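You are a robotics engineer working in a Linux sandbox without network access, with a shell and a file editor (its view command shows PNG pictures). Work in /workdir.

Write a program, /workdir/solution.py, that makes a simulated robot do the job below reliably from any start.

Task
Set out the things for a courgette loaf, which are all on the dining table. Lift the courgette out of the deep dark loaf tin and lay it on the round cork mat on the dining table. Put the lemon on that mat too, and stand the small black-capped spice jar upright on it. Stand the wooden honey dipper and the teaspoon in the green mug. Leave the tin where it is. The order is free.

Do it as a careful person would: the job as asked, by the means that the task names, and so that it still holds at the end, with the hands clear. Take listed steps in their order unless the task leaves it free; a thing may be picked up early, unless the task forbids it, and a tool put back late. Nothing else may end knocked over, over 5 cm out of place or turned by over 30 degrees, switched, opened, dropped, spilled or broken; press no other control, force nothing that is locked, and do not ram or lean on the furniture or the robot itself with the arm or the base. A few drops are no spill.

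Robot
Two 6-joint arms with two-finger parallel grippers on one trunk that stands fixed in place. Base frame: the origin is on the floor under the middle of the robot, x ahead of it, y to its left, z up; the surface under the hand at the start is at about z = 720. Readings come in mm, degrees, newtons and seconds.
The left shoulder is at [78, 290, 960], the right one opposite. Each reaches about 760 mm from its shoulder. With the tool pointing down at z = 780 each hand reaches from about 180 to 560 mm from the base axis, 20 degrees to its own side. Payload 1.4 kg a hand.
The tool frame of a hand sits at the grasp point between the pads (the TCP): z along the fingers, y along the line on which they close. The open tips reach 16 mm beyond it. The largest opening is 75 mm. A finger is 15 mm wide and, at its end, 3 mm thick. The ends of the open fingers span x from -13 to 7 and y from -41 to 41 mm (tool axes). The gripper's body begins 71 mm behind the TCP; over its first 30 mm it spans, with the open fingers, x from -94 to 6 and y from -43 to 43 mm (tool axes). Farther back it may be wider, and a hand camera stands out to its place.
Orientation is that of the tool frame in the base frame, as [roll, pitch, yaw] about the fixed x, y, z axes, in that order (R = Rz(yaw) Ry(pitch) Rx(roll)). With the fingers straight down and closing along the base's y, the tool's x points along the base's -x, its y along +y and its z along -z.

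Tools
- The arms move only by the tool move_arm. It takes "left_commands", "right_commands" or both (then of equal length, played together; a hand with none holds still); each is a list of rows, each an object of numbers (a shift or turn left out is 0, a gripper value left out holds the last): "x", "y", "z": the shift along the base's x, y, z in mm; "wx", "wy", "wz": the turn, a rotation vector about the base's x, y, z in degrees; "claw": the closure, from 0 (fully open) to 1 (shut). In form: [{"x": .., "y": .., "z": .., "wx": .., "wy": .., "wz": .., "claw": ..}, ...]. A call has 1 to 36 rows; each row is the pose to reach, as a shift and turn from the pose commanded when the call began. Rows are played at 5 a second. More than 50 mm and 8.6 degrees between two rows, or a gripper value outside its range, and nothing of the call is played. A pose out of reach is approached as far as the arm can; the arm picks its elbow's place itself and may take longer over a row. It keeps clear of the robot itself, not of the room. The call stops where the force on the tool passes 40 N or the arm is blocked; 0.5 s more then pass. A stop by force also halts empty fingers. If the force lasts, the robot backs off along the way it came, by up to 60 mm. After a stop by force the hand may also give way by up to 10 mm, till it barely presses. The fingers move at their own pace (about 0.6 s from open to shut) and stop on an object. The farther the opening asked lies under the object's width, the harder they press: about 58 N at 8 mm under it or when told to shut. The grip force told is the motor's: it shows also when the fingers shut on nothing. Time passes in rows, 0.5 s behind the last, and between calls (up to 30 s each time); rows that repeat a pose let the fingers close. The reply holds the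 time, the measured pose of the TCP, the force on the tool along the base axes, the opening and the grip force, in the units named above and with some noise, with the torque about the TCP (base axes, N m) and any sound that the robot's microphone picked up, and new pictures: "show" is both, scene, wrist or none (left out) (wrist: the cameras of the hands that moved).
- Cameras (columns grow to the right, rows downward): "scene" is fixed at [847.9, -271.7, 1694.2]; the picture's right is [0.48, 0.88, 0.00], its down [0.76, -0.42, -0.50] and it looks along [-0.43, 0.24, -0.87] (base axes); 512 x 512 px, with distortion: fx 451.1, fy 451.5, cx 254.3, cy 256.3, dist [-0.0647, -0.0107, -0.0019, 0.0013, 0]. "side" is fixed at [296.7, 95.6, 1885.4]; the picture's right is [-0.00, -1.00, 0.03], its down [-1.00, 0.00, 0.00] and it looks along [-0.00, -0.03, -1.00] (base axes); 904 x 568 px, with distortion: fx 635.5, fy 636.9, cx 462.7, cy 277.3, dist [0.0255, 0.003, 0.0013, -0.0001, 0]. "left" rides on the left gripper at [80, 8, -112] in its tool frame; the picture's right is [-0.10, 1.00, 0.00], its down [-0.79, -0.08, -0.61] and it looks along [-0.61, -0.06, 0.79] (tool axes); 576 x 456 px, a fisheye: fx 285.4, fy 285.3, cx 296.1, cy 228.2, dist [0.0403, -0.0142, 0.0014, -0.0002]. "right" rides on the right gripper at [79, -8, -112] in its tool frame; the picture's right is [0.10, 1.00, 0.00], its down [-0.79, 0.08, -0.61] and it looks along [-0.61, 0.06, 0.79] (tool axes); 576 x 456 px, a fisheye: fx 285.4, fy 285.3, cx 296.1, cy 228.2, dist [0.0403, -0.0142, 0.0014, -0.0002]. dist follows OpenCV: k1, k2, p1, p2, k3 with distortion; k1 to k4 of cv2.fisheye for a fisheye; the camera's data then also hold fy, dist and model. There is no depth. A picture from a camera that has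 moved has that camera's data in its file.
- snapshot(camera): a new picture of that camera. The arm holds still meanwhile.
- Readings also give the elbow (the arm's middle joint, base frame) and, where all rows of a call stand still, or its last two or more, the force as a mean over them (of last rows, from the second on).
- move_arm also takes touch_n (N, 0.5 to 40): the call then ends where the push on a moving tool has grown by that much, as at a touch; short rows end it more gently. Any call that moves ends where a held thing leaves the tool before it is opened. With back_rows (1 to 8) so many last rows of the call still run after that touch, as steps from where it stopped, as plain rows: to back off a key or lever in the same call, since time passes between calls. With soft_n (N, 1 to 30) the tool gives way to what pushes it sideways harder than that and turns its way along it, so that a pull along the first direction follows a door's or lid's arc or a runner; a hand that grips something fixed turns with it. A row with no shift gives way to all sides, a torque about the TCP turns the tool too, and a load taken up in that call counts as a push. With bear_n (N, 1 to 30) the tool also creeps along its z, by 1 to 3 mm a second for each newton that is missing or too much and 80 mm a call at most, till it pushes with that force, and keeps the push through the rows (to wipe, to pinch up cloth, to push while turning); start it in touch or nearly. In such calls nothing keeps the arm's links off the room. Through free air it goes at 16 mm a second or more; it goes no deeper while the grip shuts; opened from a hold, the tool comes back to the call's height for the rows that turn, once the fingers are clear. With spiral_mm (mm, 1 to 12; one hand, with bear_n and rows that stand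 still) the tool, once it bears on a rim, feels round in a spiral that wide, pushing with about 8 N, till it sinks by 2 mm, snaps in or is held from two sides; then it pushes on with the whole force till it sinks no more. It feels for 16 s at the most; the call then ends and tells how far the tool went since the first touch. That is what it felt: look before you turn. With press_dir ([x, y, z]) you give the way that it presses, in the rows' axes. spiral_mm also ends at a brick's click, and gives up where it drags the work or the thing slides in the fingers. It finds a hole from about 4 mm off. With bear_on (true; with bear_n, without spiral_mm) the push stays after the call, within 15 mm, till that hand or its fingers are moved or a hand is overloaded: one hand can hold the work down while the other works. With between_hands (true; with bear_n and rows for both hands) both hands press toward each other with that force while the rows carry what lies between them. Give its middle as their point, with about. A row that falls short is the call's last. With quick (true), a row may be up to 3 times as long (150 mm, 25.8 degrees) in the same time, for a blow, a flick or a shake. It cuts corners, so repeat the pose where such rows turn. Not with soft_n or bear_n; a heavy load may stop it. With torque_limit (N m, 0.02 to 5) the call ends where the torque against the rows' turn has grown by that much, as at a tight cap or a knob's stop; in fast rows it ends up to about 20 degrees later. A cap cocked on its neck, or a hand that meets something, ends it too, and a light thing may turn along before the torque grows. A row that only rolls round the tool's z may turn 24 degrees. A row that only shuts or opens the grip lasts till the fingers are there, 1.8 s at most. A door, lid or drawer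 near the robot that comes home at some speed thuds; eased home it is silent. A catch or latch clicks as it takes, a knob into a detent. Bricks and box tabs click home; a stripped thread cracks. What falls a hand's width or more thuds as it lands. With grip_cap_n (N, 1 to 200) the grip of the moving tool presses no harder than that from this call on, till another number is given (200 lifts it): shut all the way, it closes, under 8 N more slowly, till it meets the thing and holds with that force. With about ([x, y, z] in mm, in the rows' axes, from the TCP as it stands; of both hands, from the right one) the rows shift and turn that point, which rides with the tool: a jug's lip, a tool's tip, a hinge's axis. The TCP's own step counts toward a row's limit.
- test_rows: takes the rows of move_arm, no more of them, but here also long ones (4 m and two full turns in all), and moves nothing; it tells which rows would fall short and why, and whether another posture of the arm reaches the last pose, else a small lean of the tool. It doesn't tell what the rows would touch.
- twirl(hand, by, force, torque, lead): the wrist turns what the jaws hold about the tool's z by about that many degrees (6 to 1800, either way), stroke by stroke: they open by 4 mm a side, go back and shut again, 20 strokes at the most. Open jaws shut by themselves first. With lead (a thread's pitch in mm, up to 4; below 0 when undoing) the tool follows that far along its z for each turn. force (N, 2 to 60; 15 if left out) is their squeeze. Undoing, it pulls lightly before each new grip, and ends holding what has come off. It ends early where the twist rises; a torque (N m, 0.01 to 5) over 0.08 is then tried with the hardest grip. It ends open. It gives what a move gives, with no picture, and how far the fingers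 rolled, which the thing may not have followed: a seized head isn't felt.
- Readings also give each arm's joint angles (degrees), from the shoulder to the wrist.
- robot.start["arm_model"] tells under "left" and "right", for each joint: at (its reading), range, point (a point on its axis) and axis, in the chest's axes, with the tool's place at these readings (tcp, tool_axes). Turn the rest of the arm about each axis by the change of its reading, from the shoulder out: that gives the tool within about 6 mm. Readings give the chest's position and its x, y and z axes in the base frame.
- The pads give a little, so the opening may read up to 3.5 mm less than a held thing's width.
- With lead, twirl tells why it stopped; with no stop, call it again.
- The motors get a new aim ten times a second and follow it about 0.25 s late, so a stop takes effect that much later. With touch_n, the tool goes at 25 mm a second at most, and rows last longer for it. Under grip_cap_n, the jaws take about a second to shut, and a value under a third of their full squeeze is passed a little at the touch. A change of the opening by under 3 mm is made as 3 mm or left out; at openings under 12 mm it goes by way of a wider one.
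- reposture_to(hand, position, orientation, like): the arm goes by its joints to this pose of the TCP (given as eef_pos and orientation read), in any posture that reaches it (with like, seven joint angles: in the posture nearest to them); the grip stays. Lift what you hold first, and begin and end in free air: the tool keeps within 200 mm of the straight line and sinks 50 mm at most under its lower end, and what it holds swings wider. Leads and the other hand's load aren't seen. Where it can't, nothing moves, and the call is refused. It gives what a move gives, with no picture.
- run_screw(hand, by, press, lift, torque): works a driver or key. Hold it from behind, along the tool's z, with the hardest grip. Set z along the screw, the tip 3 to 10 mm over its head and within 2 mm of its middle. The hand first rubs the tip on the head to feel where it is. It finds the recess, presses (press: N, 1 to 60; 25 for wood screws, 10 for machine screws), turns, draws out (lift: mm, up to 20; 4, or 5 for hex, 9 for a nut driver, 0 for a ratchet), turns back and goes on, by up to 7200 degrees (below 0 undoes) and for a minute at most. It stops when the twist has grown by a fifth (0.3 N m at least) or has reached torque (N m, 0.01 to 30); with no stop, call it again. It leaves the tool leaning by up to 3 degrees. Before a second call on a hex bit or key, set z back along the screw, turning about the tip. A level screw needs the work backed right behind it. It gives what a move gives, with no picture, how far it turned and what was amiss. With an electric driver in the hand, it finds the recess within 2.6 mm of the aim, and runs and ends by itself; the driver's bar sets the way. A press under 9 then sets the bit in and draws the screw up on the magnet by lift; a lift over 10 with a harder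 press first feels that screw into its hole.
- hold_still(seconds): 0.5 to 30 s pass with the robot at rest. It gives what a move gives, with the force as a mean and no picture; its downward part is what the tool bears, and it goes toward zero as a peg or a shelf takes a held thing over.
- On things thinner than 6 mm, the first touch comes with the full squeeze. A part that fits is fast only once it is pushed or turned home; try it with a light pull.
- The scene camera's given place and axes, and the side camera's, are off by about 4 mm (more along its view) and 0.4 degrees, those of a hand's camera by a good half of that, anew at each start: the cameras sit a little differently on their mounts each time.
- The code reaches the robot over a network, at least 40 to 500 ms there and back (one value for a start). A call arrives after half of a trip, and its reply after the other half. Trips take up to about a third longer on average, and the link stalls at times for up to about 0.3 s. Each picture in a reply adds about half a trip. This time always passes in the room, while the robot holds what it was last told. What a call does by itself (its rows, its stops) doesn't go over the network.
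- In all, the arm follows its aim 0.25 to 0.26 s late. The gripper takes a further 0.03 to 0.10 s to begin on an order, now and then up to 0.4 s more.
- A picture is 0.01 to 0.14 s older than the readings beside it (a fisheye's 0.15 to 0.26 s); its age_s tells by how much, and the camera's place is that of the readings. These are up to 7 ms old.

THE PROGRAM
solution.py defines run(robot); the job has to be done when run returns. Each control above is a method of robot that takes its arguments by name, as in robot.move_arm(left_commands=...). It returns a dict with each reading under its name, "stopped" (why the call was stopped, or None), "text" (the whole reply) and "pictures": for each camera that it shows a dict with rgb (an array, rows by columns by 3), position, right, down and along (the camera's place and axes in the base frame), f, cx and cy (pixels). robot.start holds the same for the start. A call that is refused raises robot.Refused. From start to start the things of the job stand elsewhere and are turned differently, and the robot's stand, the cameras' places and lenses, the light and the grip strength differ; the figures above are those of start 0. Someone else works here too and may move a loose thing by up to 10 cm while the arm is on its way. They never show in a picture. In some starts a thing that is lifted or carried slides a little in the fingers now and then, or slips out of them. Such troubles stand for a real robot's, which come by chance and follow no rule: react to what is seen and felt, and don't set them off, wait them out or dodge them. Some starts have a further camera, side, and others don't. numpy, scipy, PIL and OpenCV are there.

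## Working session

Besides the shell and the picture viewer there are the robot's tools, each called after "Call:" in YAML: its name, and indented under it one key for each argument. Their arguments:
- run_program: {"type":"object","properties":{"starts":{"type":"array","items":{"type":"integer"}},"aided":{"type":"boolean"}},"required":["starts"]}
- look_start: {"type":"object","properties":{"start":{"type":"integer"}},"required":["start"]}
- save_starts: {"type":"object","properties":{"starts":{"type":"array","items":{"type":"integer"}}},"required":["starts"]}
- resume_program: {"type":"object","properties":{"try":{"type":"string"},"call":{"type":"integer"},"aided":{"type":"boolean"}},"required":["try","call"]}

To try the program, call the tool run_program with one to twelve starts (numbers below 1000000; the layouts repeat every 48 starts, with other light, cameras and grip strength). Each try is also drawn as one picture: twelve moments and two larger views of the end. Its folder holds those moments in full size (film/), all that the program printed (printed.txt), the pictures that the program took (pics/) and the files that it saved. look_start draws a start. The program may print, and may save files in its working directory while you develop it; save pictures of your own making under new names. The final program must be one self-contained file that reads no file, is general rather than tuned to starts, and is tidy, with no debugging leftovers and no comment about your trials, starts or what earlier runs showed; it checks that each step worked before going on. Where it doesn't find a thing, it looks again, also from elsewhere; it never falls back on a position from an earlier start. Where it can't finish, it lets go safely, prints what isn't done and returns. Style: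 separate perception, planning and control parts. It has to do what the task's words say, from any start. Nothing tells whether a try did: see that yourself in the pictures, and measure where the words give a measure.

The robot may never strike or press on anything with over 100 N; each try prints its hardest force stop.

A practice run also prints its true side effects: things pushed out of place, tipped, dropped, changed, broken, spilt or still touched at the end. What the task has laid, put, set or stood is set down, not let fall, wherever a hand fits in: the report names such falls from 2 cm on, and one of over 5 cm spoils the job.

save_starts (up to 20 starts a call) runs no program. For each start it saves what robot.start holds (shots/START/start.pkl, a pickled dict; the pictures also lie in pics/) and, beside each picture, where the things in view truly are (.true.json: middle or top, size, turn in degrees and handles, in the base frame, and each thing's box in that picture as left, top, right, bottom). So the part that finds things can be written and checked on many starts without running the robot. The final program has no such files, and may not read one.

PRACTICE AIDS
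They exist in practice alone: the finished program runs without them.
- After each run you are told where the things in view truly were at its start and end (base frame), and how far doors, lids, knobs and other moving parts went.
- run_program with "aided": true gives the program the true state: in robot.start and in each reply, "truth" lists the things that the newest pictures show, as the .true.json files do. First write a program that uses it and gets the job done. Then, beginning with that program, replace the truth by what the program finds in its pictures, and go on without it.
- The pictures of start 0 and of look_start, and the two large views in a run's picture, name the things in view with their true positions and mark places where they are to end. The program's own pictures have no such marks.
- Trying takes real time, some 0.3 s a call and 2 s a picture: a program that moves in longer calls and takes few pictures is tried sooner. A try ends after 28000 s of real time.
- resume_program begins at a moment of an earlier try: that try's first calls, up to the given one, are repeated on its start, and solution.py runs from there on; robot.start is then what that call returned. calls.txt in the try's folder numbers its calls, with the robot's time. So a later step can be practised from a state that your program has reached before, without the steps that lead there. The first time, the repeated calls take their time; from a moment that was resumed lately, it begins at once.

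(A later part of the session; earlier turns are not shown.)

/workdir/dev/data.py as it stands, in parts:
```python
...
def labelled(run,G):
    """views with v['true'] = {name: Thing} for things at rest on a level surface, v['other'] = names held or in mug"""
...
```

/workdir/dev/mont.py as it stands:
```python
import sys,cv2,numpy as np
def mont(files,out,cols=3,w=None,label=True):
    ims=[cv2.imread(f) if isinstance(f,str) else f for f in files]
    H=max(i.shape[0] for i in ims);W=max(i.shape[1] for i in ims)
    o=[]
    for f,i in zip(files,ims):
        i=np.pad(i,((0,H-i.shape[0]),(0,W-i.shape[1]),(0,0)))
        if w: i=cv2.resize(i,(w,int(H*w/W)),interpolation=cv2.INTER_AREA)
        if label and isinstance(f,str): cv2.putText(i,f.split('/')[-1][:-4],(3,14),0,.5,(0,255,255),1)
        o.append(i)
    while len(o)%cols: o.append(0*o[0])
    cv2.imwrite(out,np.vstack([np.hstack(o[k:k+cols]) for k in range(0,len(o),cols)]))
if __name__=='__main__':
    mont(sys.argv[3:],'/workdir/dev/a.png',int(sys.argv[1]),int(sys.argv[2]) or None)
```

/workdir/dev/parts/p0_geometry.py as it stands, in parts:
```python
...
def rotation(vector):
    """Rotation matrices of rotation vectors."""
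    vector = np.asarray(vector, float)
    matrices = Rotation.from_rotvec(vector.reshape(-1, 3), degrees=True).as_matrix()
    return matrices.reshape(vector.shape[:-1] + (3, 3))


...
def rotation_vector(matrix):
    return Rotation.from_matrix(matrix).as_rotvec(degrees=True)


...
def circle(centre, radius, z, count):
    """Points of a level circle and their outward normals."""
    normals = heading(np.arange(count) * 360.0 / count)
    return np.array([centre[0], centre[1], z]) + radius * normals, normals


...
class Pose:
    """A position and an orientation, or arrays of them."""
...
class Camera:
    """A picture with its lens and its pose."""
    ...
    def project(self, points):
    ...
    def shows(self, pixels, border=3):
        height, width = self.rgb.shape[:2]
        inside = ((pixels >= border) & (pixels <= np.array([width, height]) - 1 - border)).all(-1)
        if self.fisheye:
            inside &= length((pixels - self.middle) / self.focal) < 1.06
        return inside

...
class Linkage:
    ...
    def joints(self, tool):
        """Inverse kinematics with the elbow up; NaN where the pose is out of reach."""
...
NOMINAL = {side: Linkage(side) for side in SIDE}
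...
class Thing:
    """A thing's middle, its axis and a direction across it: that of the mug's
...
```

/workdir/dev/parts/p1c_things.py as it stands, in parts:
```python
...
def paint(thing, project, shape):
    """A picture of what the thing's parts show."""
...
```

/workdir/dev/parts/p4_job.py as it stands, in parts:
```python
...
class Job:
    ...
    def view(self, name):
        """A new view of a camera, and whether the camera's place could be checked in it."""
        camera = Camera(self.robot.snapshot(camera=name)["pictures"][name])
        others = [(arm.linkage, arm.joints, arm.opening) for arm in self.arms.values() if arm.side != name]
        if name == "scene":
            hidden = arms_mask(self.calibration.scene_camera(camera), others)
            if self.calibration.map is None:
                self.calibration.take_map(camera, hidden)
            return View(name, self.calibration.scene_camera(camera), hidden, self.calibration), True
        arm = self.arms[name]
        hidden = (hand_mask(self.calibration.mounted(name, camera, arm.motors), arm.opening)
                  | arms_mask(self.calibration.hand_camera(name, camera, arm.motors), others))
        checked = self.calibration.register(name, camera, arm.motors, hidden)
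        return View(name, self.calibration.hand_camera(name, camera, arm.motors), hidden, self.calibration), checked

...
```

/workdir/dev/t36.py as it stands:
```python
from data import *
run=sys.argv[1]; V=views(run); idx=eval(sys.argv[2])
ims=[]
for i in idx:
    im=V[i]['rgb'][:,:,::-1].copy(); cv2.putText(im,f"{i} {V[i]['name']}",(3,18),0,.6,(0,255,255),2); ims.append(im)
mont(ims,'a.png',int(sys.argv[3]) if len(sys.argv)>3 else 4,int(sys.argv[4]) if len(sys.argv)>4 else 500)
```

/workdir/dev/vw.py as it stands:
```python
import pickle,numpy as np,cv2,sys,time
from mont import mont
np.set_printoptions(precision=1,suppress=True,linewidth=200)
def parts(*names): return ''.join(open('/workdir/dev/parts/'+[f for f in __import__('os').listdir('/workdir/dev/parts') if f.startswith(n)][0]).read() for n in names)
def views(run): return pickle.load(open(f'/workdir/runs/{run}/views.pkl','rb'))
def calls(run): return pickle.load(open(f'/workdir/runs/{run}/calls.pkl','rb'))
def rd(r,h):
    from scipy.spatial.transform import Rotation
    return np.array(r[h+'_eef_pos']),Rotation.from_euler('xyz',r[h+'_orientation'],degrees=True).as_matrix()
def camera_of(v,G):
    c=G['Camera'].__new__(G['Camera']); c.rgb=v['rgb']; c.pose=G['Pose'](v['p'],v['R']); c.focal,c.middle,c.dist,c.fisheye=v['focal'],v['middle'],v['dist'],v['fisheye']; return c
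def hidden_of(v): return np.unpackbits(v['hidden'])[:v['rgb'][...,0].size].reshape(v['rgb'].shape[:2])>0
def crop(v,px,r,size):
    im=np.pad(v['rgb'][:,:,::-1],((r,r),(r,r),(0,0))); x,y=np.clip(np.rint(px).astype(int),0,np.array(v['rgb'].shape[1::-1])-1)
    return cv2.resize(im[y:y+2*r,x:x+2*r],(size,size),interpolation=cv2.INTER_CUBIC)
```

```bash
cd /workdir/dev; python3 - <<'E'
from vw import *
exec(parts('p0'))
st,C=calls('021_start58')
for n in (158,159,160):
    k,a,r=C[n-1]; prev=[c for c in C[:n-1] if c[0]=='move_arm'][-1][2]
    p0,R0=rd(prev,'left'); print(n,'from',NOMINAL['left'].joints(Pose(p0,R0)), prev['time_s'], r['time_s'])
    for x in a['left_commands']:
        t=Pose(p0+[x['x'],x['y'],x['z']],rotation([x['wx'],x['wy'],x['wz']])@R0); print('   ',np.array(list(x.values())),NOMINAL['left'].joints(t))
    print(r['text'][:900] if n==159 else '')
E
python3 t36.py 021_start58 "[54,56,57,58,59,60,62,63]" 4 500; cut -c1-200 ../runs/021_start58/log.txt | grep -v says | tail -22
```

```text
158 from [  -3.4   76.    37.    49.7   49.7 -100.1] 276.5 279.4
    [ 0.4  1.   2.5 -0.  -0.2 -0. ] [ -3.2  75.8  36.8  50.   49.8 -99.9]
    [ 1.4  4.2  9.8 -0.1 -0.7 -0. ] [ -2.9  75.3  36.3  50.8  50.  -99.4]
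    [ 2.5  8.4 19.6 -0.2 -1.5 -0.1] [ -2.4  74.6  35.7  52.   50.2 -98.7]
    [ 3.3 15.1 27.9 -0.2 -2.  -0.1] [ -1.7  74.2  34.5  53.7  50.4 -97.7]
    [ 2.5 22.4 33.6 -0.1 -2.  -0. ] [ -1.   73.9  33.7  55.7  50.5 -96.5]
    [ 1.8 29.3 38.9 -0.  -2.   0. ] [ -0.3  73.7  32.7  57.7  50.6 -95.5]
    [ 1.1 35.7 43.9  0.1 -2.   0. ] [  0.4  73.7  31.5  59.8  50.7 -94.5]
    [ 0.2 41.8 47.3  0.2 -1.9  0.1] [  1.   74.   30.   61.8  50.7 -93.6]
    [-1.1 47.4 47.   0.2 -1.4  0.1] [  1.6  74.7  28.5  63.8  50.8 -92.7]
    [-2.3 51.2 44.2  0.2 -0.7  0.1] [  2.   75.6  27.2  65.3  50.8 -92. ]
    [-2.7 52.5 43.3  0.2 -0.5  0.1] [  2.1  75.9  26.8  65.8  50.9 -91.8]

159 from [  2.2  73.4  32.3  63.5  50.4 -92.1] 279.4 280.2
    [-1.3 -1.   4.8  1.3 -0.7 -0.3  0. ] [  1.9  71.8  33.7  63.3  49.1 -91.7]
    [-2.6 -2.6 20.3  4.1 -3.9 -1.2  0. ] [  1.4  68.1  36.2  62.3  46.5 -90.1]
    [-10.8  -3.7  32.4   9.4  -7.2  -3.1   0. ] [  0.5  62.7  41.3  61.4  41.6 -87.2]
    [-20.9  -3.5  44.1  14.8 -10.4  -5.1   0. ] [ -0.4  57.3  46.5  60.4  36.7 -84.1]
    [-29.8  -2.4  52.6  18.8 -12.7  -6.6   0. ] [ -1.1  53.1  50.4  59.6  33.  -81.8]
    [-32.9  -1.9  55.4  20.1 -13.4  -7.1   0. ] [ -1.4  51.7  51.8  59.4  31.8 -81.1]
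time_s: 280.2
left_eef_pos: [609.5, 163.8, 863.3]
left_orientation: [-171.9, -49.8, -93.2]
left_contact_force: [12.9, 2.1, -2.3]
left_torque: [0.09, 0.02, -0.03]
left_gripper_width: 69.1
left_finger_force: 0.0
left_joint angles: [-2.1, 75.2, 0.0, 32.6, 65.8, 40.0, 91.5]
left_elbow: [335.0, 310.2, 1026.9]
right_eef_pos: [181.8, -507.1, 1041.9]
right_orientation: [-179.9, 10.8, 119.7]
right_contact_force: [0.5, 0.6, 0.0]
right_torque: [0.0, -0.01, -0.01]
right_gripper_width: 75.0
right_finger_force: 0.0
right_joint angles: [-59.5, -5.5, 0.0, 94.8, 80.0, 90.3, 0.8]
right_elbow: [57.0, -295.1, 1223.0]
left joints allow a turn about the tool's z of: [10.0, -20.0]
chest position: [-0.0, -0.2, 960.0]
chest axes: [[1.0, 0.0, 0.0], [0.0, 1.0, 0.0], [0.0, 0.0, 1.0]]
stops so far: 1, the hardest at 40 N
stopped in row 2 (left hand): the force on the tool passed its limit at 40 N (the readings are f
160 from [  2.   75.2  32.6  65.8  50.  -91.5] 280.2 282.0
    [ 0.  -1.3  7.   0.8 -1.3 -0.5  0. ] [  1.8  73.8  33.5  65.4  49.2 -91. ]
    [-3.  -3.1 19.3  4.4 -4.4 -1.9  0. ] [  1.1  69.6  37.2  64.1  45.9 -89.1]
    [-8.4 -3.7 35.8  9.3 -8.5 -3.8  0. ] [  0.3  63.9  42.2  62.4  41.3 -86.6]
    [-15.6  -3.2  52.2  14.2 -12.5  -5.6   0. ] [ -0.5  58.1  47.3  60.8  36.7 -83.9]
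    [-22.   -2.   64.4  17.9 -15.4  -7.    0. ] [ -1.1  53.7  51.1  59.5  33.3 -81.9]
    [-24.4  -1.5  68.4  19.2 -16.4  -7.5   0. ] [ -1.4  52.3  52.4  59.1  32.1 -81.3]

c392 v191   look left scene doubted ['spoon'] lemon [-6.5 -2.1 -0.8] 4 dipper(mug) [ 6.5 -7.8  5.4] 8 spoon [60.8 -2.9 60.3] -155
c393 v191   visit left [270. 200. 720.]
c395 v193   look left scene doubted ['spoon'] lemon [-6.5 -2.2 -0.8] 6 dipper(mug) [ 6.7 -7.6  5.4] 8 spoon [60.8 -2.9 60.3] -155
c398 v193   visit right [ 500. -160.  720.]
c400 v195   look right scene doubted ['spoon'] dipper(mug) [ 6.8 -7.3  5.4] 8 spoon [60.9 -2.9 60.3] -155
c403 v195   visit left [470.  60. 720.]
c405 v197   look left scene doubted ['spoon'] lemon [-4.1 -0.5 -0.8] 4 dipper(mug) [ 6.7 -7.   5.4] 8 spoon [60.9 -2.9 60.3] -155
c407 v197   visit right [270. -20. 720.]
c409 v199   look right scene doubted ['spoon'] lemon [-4.4 -0.6 -0.8] 4 dipper(mug) [ 6.8 -7.   5.4] 8 spoon [60.8 -2.9 60.3] -155
c411 v199   visit left [380. 330. 720.]
c413 v201   look left scene doubted ['spoon'] lemon [-4.6 -0.9 -0.8] 5 dipper(mug) [ 6.8 -6.9  5.4] 8 spoon [60.9 -2.9 60.3] -155
c414 v201   visit left [650. 120. 720.]
c416 v203   look left scene doubted ['spoon'] lemon [-4.8 -1.  -0.8] 6 dipper(mug) [ 6.7 -7.   5.4] 8 spoon [60.9 -2.9 60.3] -155
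c418 v203   visit right [ 350. -260.  720.]
c420 v205   look right scene doubted ['spoon'] courgette [-3.6 -1.7 -0.5] 2 lemon [-2.6  0.3 -0.8] 6 dipper(mug) [ 6.6 -6.9  5.4] 8 spoon [60.8 -2.8 60.3] -155
c422 v205   visit right [ 650. -200.  720.]
c424 v207   look right scene doubted ['spoon'] lemon [-2.8  1.4 -0.8] 6 dipper(mug) [ 6.6 -6.9  5.4] 8 spoon [60.8 -2.8 60.3] -155
c425 v207   visit right [ 560. -420.  720.]
c427 v209   look right scene doubted ['spoon'] lemon [-2.   1.3 -0.8] 8 dipper(mug) [ 6.5 -6.8  5.4] 8 spoon [60.7 -2.8 60.3] -155
c429 v209   visit left [230. 100. 720.]
c431 v211   look left scene doubted ['spoon'] lemon [-2.   1.5 -0.8] 8 dipper(mug) [ 6.6 -6.8  5.4] 8 spoon [60.7 -2.8 60.3] -155
c433 v212   look scene doubted ['spoon'] lemon [-2.3  1.  -0.8] 8 dipper(mug) [ 6.6 -6.6  5.4] 8 spoon [60.7 -2.8 60.3] -155
```

View /workdir/dev/a.png

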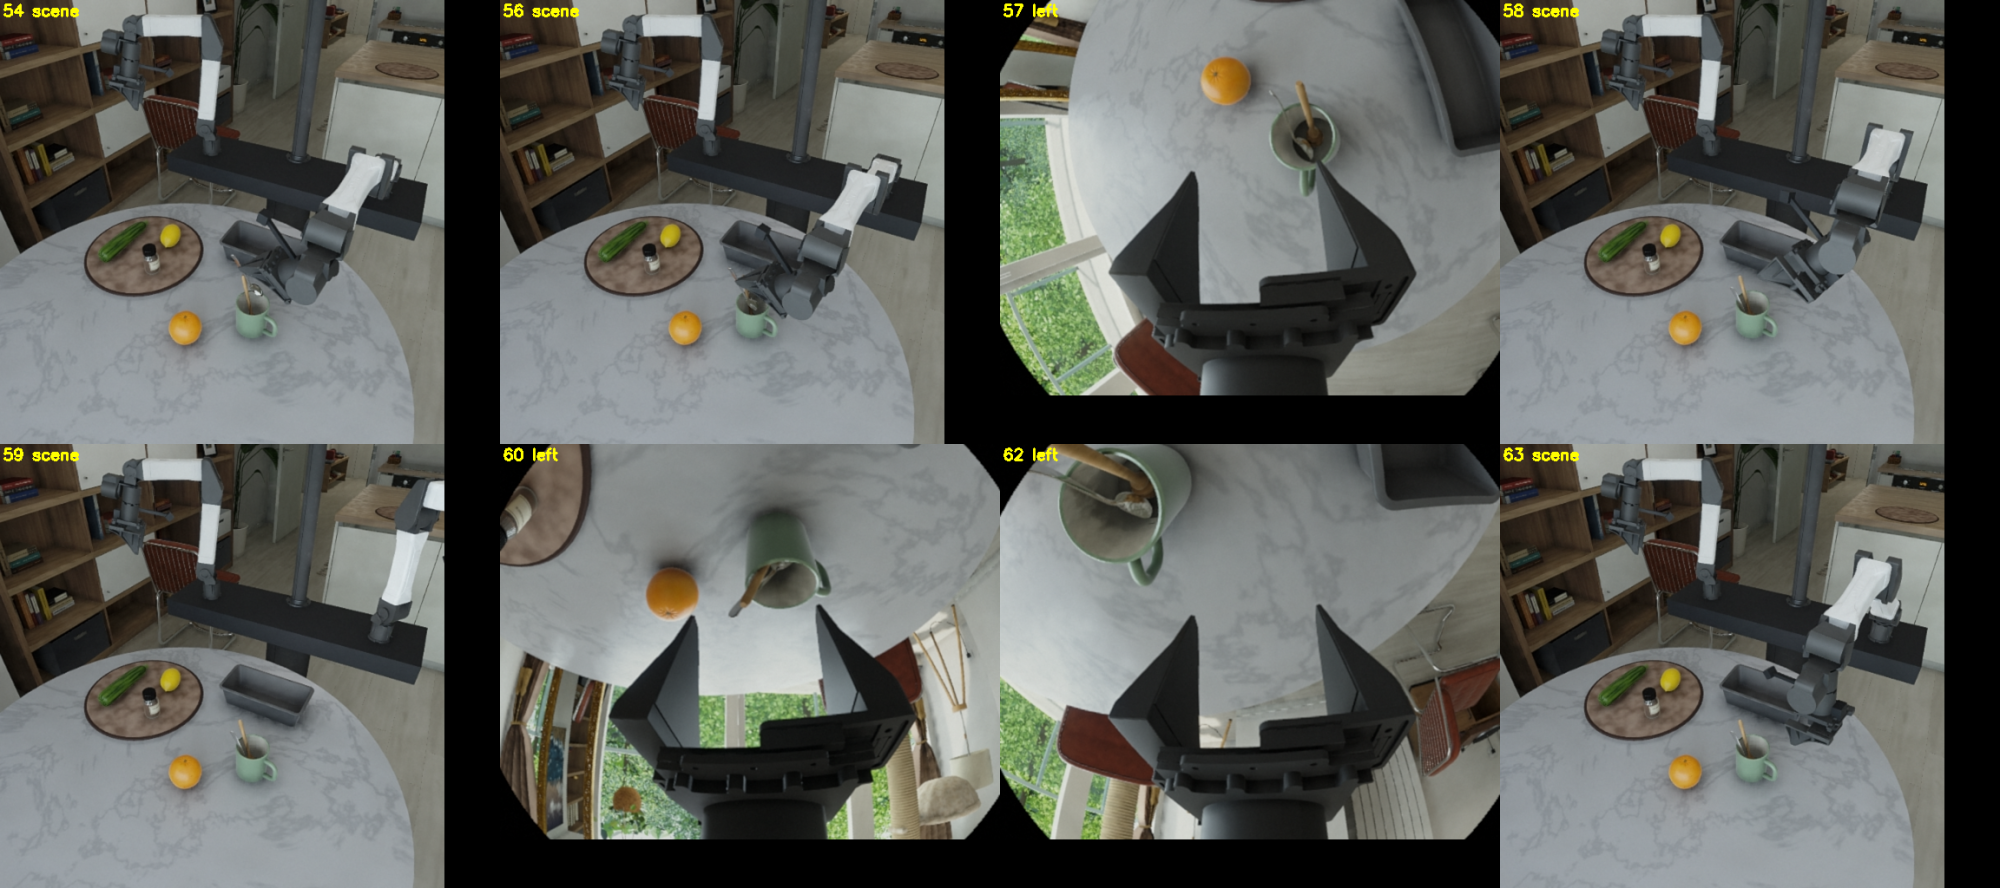

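```bash
cd /workdir/dev; cut -c1-200 ../runs/021_start58/log.txt | grep -v says | grep -v visit | sed -n '/^c180/,/^c300/p' | cut -c1-130 | awk '{k=$0; sub(/^c[0-9]+ v[0-9]+/,"",k); sub(/ (lemon|dipper\(|courgette|tin).*/,"",k); sub(/look (left|right)/,"look",k); if(k!=p) print; p=k}'
cat > t77.py <<'E'
# overlay the believed things on views
from t74 import *
run=sys.argv[1]; V=labelled(run,globals()); ims=[]
for i in eval(sys.argv[2]):
    v=V[i]; im=v['rgb'][:,:,::-1].copy(); things=V[min(i+int(sys.argv[3]) if len(sys.argv)>3 else i,len(V)-1)]['things']
    for n,t in things.items():
        if n=='mat': continue
        th=Thing(**t)
        if (th.centre-v['p'])@v['R'][:,2]<0: continue
        cs,_=cv2.findContours((paint(th,v['cam'].project,im.shape)>0).astype(np.uint8),0,1); cv2.drawContours(im,cs,-1,(0,255,255),1)
    px=v['cam'].project(circle(v['table'],v['table'][2],720,200)[0])
    for p in px[v['cam'].shows(px)]: cv2.circle(im,(int(p[0]),int(p[1])),1,(0,0,255),-1)
    cv2.putText(im,f"{i} {v['name']} {v['registered']}",(3,18),0,.6,(0,255,255),2); ims.append(im)
mont(ims,'a.png',3,640)
E
python3 t77.py 021_start58 "[55,57,60]"
```

```text
c180 v69   look right scene doubted ['mug', 'spoon'] unseen ['spoon'] dipper(mug) [ 8.7 -6.5  5.4] 8
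c250 v107   no registration
c251 v109   look left scene doubted ['mug'] dipper(mug) [ 8.1 -5.9  5.4] 8 spoon [-25.7  16.   60.3] -167
c256 v111   look right scene doubted ['mug', 'spoon'] lemon [-2.5  0.4 -0.8] 5 dipper(mug) [ 7.8 -5.8  5.4] 8 spoon [-26.   16.1  
c319 v148   look left scene doubted ['mug'] lemon [-3.6 -0.6 -0.8] 5 dipper(mug) [ 7.8 -5.8  5.4] 8 spoon [61.1 -2.7 60.3] -155
c324 v151   look left scene doubted ['mug', 'spoon'] lemon [-4.5 -0.9 -0.8] 6 dipper(mug) [ 7.8 -5.7  5.4] 8 spoon [61.2 -2.5 60.3
c338 v160   look left scene doubted ['mug'] lemon [-6.1 -2.2 -0.8] 7 dipper(mug) [ 7.8 -5.7  5.4] 8 spoon [60.9 -3.1 60.3] -155
c345 v164   look right scene doubted ['mug', 'spoon'] dipper(mug) [ 7.8 -5.6  5.4] 8 spoon [60.9 -2.9 60.3] -155
c359 v170   no registration
c360 v172   look left scene doubted ['mug', 'spoon'] dipper(mug) [ 7.8 -5.6  5.4] 8 spoon [60.9 -2.9 60.3] -155
c386 v187   look left scene doubted ['spoon'] mug [-2.2  0.9  0. ] 71 lemon [-6.4 -1.5 -0.8] 2 dipper(mug) [ 6.7 -6.   5.4] 8 spoo
c389 v189   look left scene doubted ['spoon'] lemon [-6.4 -1.9 -0.8] 3 dipper(mug) [ 6.3 -6.7  5.4] 8 spoon [60.8 -2.9 60.3] -155
```

View /workdir/dev/a.png

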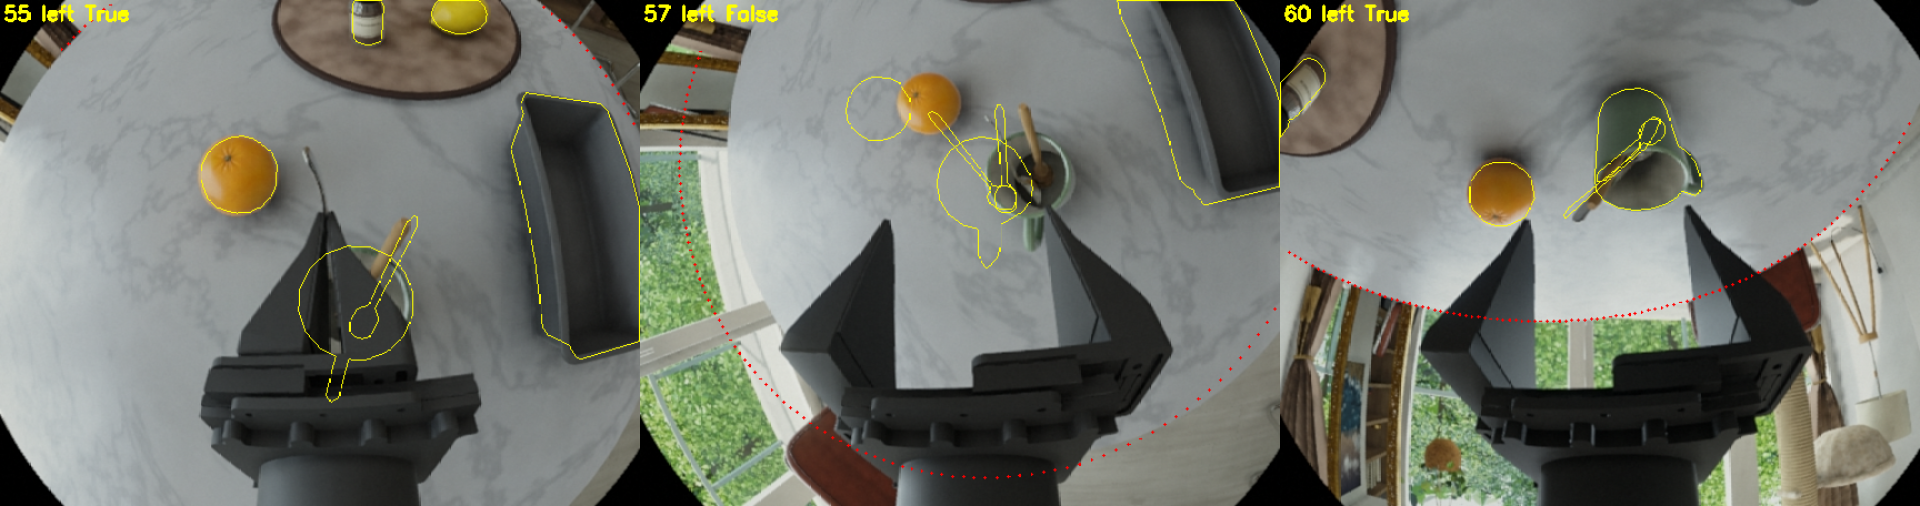

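```bash
cd /workdir/dev; python3 - <<'E'
from vw import *
exec(parts('p0'))
st,C=calls('021_start58')
for n in (153,154,160,161,162,163,165,166):
    k,a,r=C[n-1]
    if k=='snapshot':
        p=list(r['pictures'].values())[0]; print(n,a,{x:p[x] for x in ('position','along','age_s') if x in p},r.get('time_s'))
        if a['camera']=='left':
            prev=[c for c in C[:n-1] if c[0]=='move_arm'][-1][2]; p0,R0=rd(prev,'left'); print('     in tool',(np.array(p['position'])-p0)@R0,100*np.array(p['along'])@R0)
    else: print(n,r['time_s'],r['left_eef_pos'],r['left_joint angles'],r['stopped'],r['text'][-300:].replace('\n',' | '))
E
sed -n 155,168p ../runs/021_start58/calls.txt; grep -c "no registration" ../runs/02[01]_*/log.txt
```

```text
153 {'camera': 'left'} {'position': array([ 587.2,  138.4, 1021.6]), 'along': array([ 0.2, -0.2, -1. ]), 'age_s': 0.237} None
     in tool [  78.5    6.4 -111.8] [-60.9  -5.9  79.1]
154 {'camera': 'scene'} {'position': array([1099.9,  333.1, 1449.5]), 'along': array([-0.7, -0.4, -0.6]), 'age_s': 0.021} None
160 282.0 [587.0, 163.2, 936.3] [1.0, 53.3, 0.0, 49.9, 60.8, 56.9, 80.9] None 0.1 | right_joint angles: [-59.4, -5.5, 0.0, 94.8, 80.0, 90.3, 0.8] | right_elbow: [57.0, -295.1, 1223.0] | left joints allow a turn about the tool's z of: [40.0, -30.0] | chest position: [-0.0, -0.2, 960.0] | chest axes: [[1.0, 0.0, 0.0], [0.0, 1.0, 0.0], [0.0, 0.0, 1.0]] | stops so far: 1, the hardest at 40 N
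161 {'camera': 'left'} {'position': array([ 531.4,  160.6, 1060.7]), 'along': array([ 0.4,  0.1, -0.9]), 'age_s': 0.238} None
     in tool [  78.8    6.8 -111. ] [-61.  -6.  79.]
162 {'camera': 'scene'} {'position': array([1099.9,  333.1, 1449.5]), 'along': array([-0.7, -0.4, -0.6]), 'age_s': 0.042} None
163 288.9 [177.2, 505.9, 1042.7] [-60.4, -5.1, 0.0, 94.2, 81.4, 89.7, -0.9] None 1 | right_joint angles: [-59.4, -5.5, 0.0, 94.8, 80.0, 90.3, 0.8] | right_elbow: [57.0, -295.1, 1223.0] | left joints allow a turn about the tool's z of: [120.0, -130.0] | chest position: [-0.0, -0.2, 960.0] | chest axes: [[1.0, 0.0, 0.0], [0.0, 1.0, 0.0], [0.0, 0.0, 1.0]] | stops so far: 1, the hardest at 40 N
165 295.1 [539.8, 64.2, 917.0] [27.6, 48.1, 0.0, 52.1, 56.8, 104.9, 44.8] None .1 | right_joint angles: [-59.4, -5.5, 0.0, 94.8, 80.0, 90.3, 0.8] | right_elbow: [57.0, -295.1, 1223.0] | left joints allow a turn about the tool's z of: [170.0, -70.0] | chest position: [-0.0, -0.2, 960.0] | chest axes: [[1.0, 0.0, 0.0], [0.0, 1.0, 0.0], [0.0, 0.0, 1.0]] | stops so far: 1, the hardest at 40 N
166 {'camera': 'left'} {'position': array([422. ,  39.1, 979. ]), 'along': array([ 0.9,  0.2, -0.4]), 'age_s': 0.22} None
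     in tool [  78.7    7.7 -110. ] [-60.8  -6.   79.1]
155 274.6 s move_arm
156 275.4 s move_arm
157 276.5 s move_arm
158 279.4 s move_arm
159 280.2 s move_arm
160 282.0 s move_arm
161 282.1 s snapshot
162 282.8 s snapshot
163 288.9 s move_arm
164 289.0 s snapshot
165 295.1 s move_arm
166 295.2 s snapshot
167 295.7 s snapshot
168 299.6 s move_arm
../runs/020_start40/log.txt:7
../runs/020_start41/log.txt:8
../runs/020_start42/log.txt:5
../runs/020_start43/log.txt:8
../runs/020_start44/log.txt:4
../runs/020_start45/log.txt:4
../runs/020_start46/log.txt:4
../runs/020_start47/log.txt:4
../runs/021_start48/log.txt:9
../runs/021_start49/log.txt:3
../runs/021_start50/log.txt:4
../runs/021_start52/log.txt:8
../runs/021_start53/log.txt:5
../runs/021_start56/log.txt:7
../runs/021_start57/log.txt:7
../runs/021_start58/log.txt:12
../runs/021_start59/log.txt:3
../runs/021_start61/log.txt:2
```

```bash
cd /workdir/dev; python3 - <<'E'
from vw import *
exec(parts('p0'))
st,C=calls('021_start58'); V=views('021_start58')
for i in (48,49,50,51,53,55,57,60,62,64):
    v=V[i]; r=C[v['call']-1][2]; c=Camera({**r['pictures'][v['name']],'rgb':v['rgb']})
    prev=[x for x in C[:v['call']-1] if x[0]=='move_arm'][-1][2]; p0,R0=rd(prev,'left'); m=NOMINAL['left'].joints(Pose(p0,R0))
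    print(i,v['registered'],v['p']-c.pose.p,rotation_vector(c.pose.R.T@v['R']),'motors',m,'q-m',v['arms']['left']['q']-m,prev['left_joint angles'])
E
```

```text
48 True [11.2 17.   6.5] [ 5.8 -0.2 -3.1] motors [-40.5   9.7 138.6  20.1  26.7  33.1] q-m [-0.4  0.3 -0.2  6.4 -1.9  0. ] [40.5, 9.7, 0.0, 138.7, 20.0, 63.3, -33.1]
49 False [12.4 17.7  6.3] [ 5.9  0.2 -2.8] motors [-44.6  15.7 141.6   9.1  27.1  28.8] q-m [-0.4  0.3 -0.2  6.5 -1.9  0. ] [44.6, 15.7, 0.0, 141.6, 9.1, 62.9, -28.8]
50 False [13.4 17.8  6.3] [ 6.   0.4 -2.6] motors [-47.1  22.5 141.7   1.5  26.6  25.9] q-m [-0.4  0.3 -0.3  6.5 -1.9  0. ] [47.1, 22.4, 0.0, 141.8, 1.4, 63.5, -25.9]
51 False [11.9 17.   6.4] [ 5.7 -0.1 -3. ] motors [-41.8  14.3 140.7  13.1  27.4  31.6] q-m [-0.4  0.3 -0.2  6.4 -1.8  0. ] [41.8, 14.3, 0.0, 140.7, 13.1, 62.6, -31.6]
53 True [16.8 -0.4 -9.9] [-2.4  6.5 -1.1] motors [  -5.    62.7   44.8   59.4   49.9 -101.9] q-m [-0.4  0.4  0.1  6.7 -2.  -0. ] [5.0, 62.7, 0.0, 44.8, 59.4, 40.0, 101.9]
55 True [14.5 -1.8 -9.4] [-1.8  6.8 -0.9] motors [  -4.5   69.1   39.8   55.8   50.3 -100.9] q-m [-0.7  1.1 -0.6  7.2 -1.5  0.1] [4.5, 69.1, 0.0, 39.6, 55.9, 39.7, 100.9]
57 False [10.2 -0.6 -5.4] [0.2 6.8 1.3] motors [ -1.   53.3  49.9  60.8  33.2 -80.9] q-m [-0.7  1.1 -0.8  6.9 -1.6 -0.1] [1.0, 53.3, 0.0, 49.9, 60.8, 56.9, 80.9]
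60 True [ 0.7 12.4  0.2] [3.8 2.5 4.6] motors [-27.6  48.1  51.9  56.9 -15.  -44.9] q-m [-0.4  0.9 -0.8  6.7 -1.4 -0. ] [27.6, 48.1, 0.0, 52.1, 56.8, 104.9, 44.8]
62 True [ 2.1  1.7 -4.7] [-0.4  4.   4.8] motors [ -7.5  46.1  67.3  60.4  -6.3 -87.2] q-m [-0.7  1.  -0.9  6.4 -1.4 -0. ] [7.5, 46.1, 0.0, 67.4, 60.3, 96.3, 87.2]
64 True [14.8  2.7  1.8] [1.  5.9 0.6] motors [ -9.2  48.2  81.8  58.8  36.3 -64.7] q-m [-0.5  0.8 -0.9  6.1 -1.6 -0.3] [9.2, 48.1, 0.0, 81.9, 58.8, 53.7, 64.8]
```

```bash
cd /workdir/dev; cat tp.py | head -50; nproc
```

```text
import sys,time
from common import *
src=open('parts/p0_geometry.py').read()+open('parts/p2_planning.py').read()
exec(src)
np.set_printoptions(precision=0,suppress=True,linewidth=200)
NAMES={'courgette':'courgette','lemon':'lemon','honey dipper':'dipper','teaspoon':'spoon'}
class Sc:
    looks=0
    def __init__(s,t):
        s.things={}
        for k,n in NAMES.items(): s.things[n]=lying(n,t[k]['centre'],t[k]['yaw'],724 if n=='courgette' else 720)
        c=np.array(t['loaf tin']['centre']); s.things['tin']=lying('tin',c,-90.)
        s.tc=c[:2]+[359,-110]
        s.things['orange']=standing('orange',c[:2]+[330,-60])
        s.things['mat']=standing('mat',t['round place mat']['centre']); s.things['jar']=standing('jar',t['jar of cinnamon']['centre'])
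        m=t['stoneware mug']; s.things['mug']=standing('mug',np.array(m['centre'])-19.5*heading(m['yaw']),m['yaw'])
    def in_tin(s,t): return (np.abs((t.centre-s.things['tin'].centre)@s.things['tin'].frame().R)[:2]<[115,55]).all()
    def support(s,t): return 724 if s.in_tin(t) else 726 if length((t.centre-s.things['mat'].centre)[:2])<180 else 720
    def edge_room(s,xy): return 567-length(xy-s.tc)
if __name__=='__main__':
  for s in eval(sys.argv[1]):
    sc=Sc(truth(s)); line='%2d'%s; t0=time.time()
    for n,side in (('courgette','right'),('lemon','right'),('jar','right'),('spoon','left'),('dipper','left')):
      for h in (side,'left' if side=='right' else 'right'):
        P=Planner(NOMINAL[h],np.zeros(6),sc); th=sc.things[n]; G=P.grasps(th)
        g,sp,c=P.pick_and_place(th,G,P.goal_spots(th))
        if g is None: line+=' | %s%s NONE g%d %.1f'%(n[:3],h[0],len(G),G.cost.min(initial=99)); continue
        a=g.hold.R[0]; skew=np.degrees(np.arcsin(g.tool.R[:,1]@th.axis))
        line+=' | %s %4.1f(%4.1f)'%(n[:3],c,g.cost)
        if abs(skew)>10: line+=' SK%.0f'%skew
        if n in UTENSILS: line+=' a%4.0f s%3.0f'%(np.degrees(np.arctan2(a[0],a[2])),g.hold.p[0])
        sc.things[n]=Thing.at(n,sp.frame)
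        if n in UTENSILS:
            m=sc.things['mug'].centre; d=-unit(sp.frame.R[:,0]*[1,1,0]); ax=-unit(Z+.5*d); tip=m*[1,1,0]+728*Z-12*d
            sc.things[n]=Thing(n,tip-70*ax,ax,np.cross(Z,d))
        break
    print(line,'%.0fs'%(time.time()-t0),flush=True)
2
```

```bash
cd /workdir/dev; cat build.sh; wc -l parts/*; grep -n "JOINT_LOW" parts/*.py; grep -n "_has_room" parts/*.py
```

```text
#!/bin/bash
# usage: build.sh stub|dev|final
cd /workdir/dev/parts
case $1 in
 stub) cat p0_geometry.py p1a_calibration.py p1b_masks.py p1c_stub.py p2_planning.py p3_control.py p4_job.py z_log.py;;
 dev) cat p0_geometry.py p1a_calibration.py p1b_masks.py p1c_things.py p2_planning.py p3_control.py p4_job.py z_log.py;;
 final) cat p0_geometry.py p1a_calibration.py p1b_masks.py p1c_things.py p2_planning.py p3_control.py p4_job.py;;
esac > /workdir/solution.py
python3 -m py_compile /workdir/solution.py && wc /workdir/solution.py
   469 parts/p0_geometry.py
   317 parts/p1a_calibration.py
    33 parts/p1b_masks.py
    70 parts/p1c_stub.py
   538 parts/p1c_things.py
   495 parts/p2_planning.py
   155 parts/p3_control.py
   321 parts/p4_job.py
   136 parts/z_log.py
  2534 total
parts/p0_geometry.py:221:JOINT_LOW = np.array([-145.0, -85.0, 27.0, -87.0, -75.0, -117.0])
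parts/p2_planning.py:111:        return np.nan_to_num(np.minimum(motors - JOINT_LOW, JOINT_HIGH - motors), nan=-30.0)
parts/p1c_things.py:466:                   for thing in things if self._has_room(thing, 25)]
parts/p1c_things.py:467:        best = max((match for match in matches if match and self._has_room(match.thing, 8)),
parts/p1c_things.py:475:    def _has_room(self, thing, tolerance):
```

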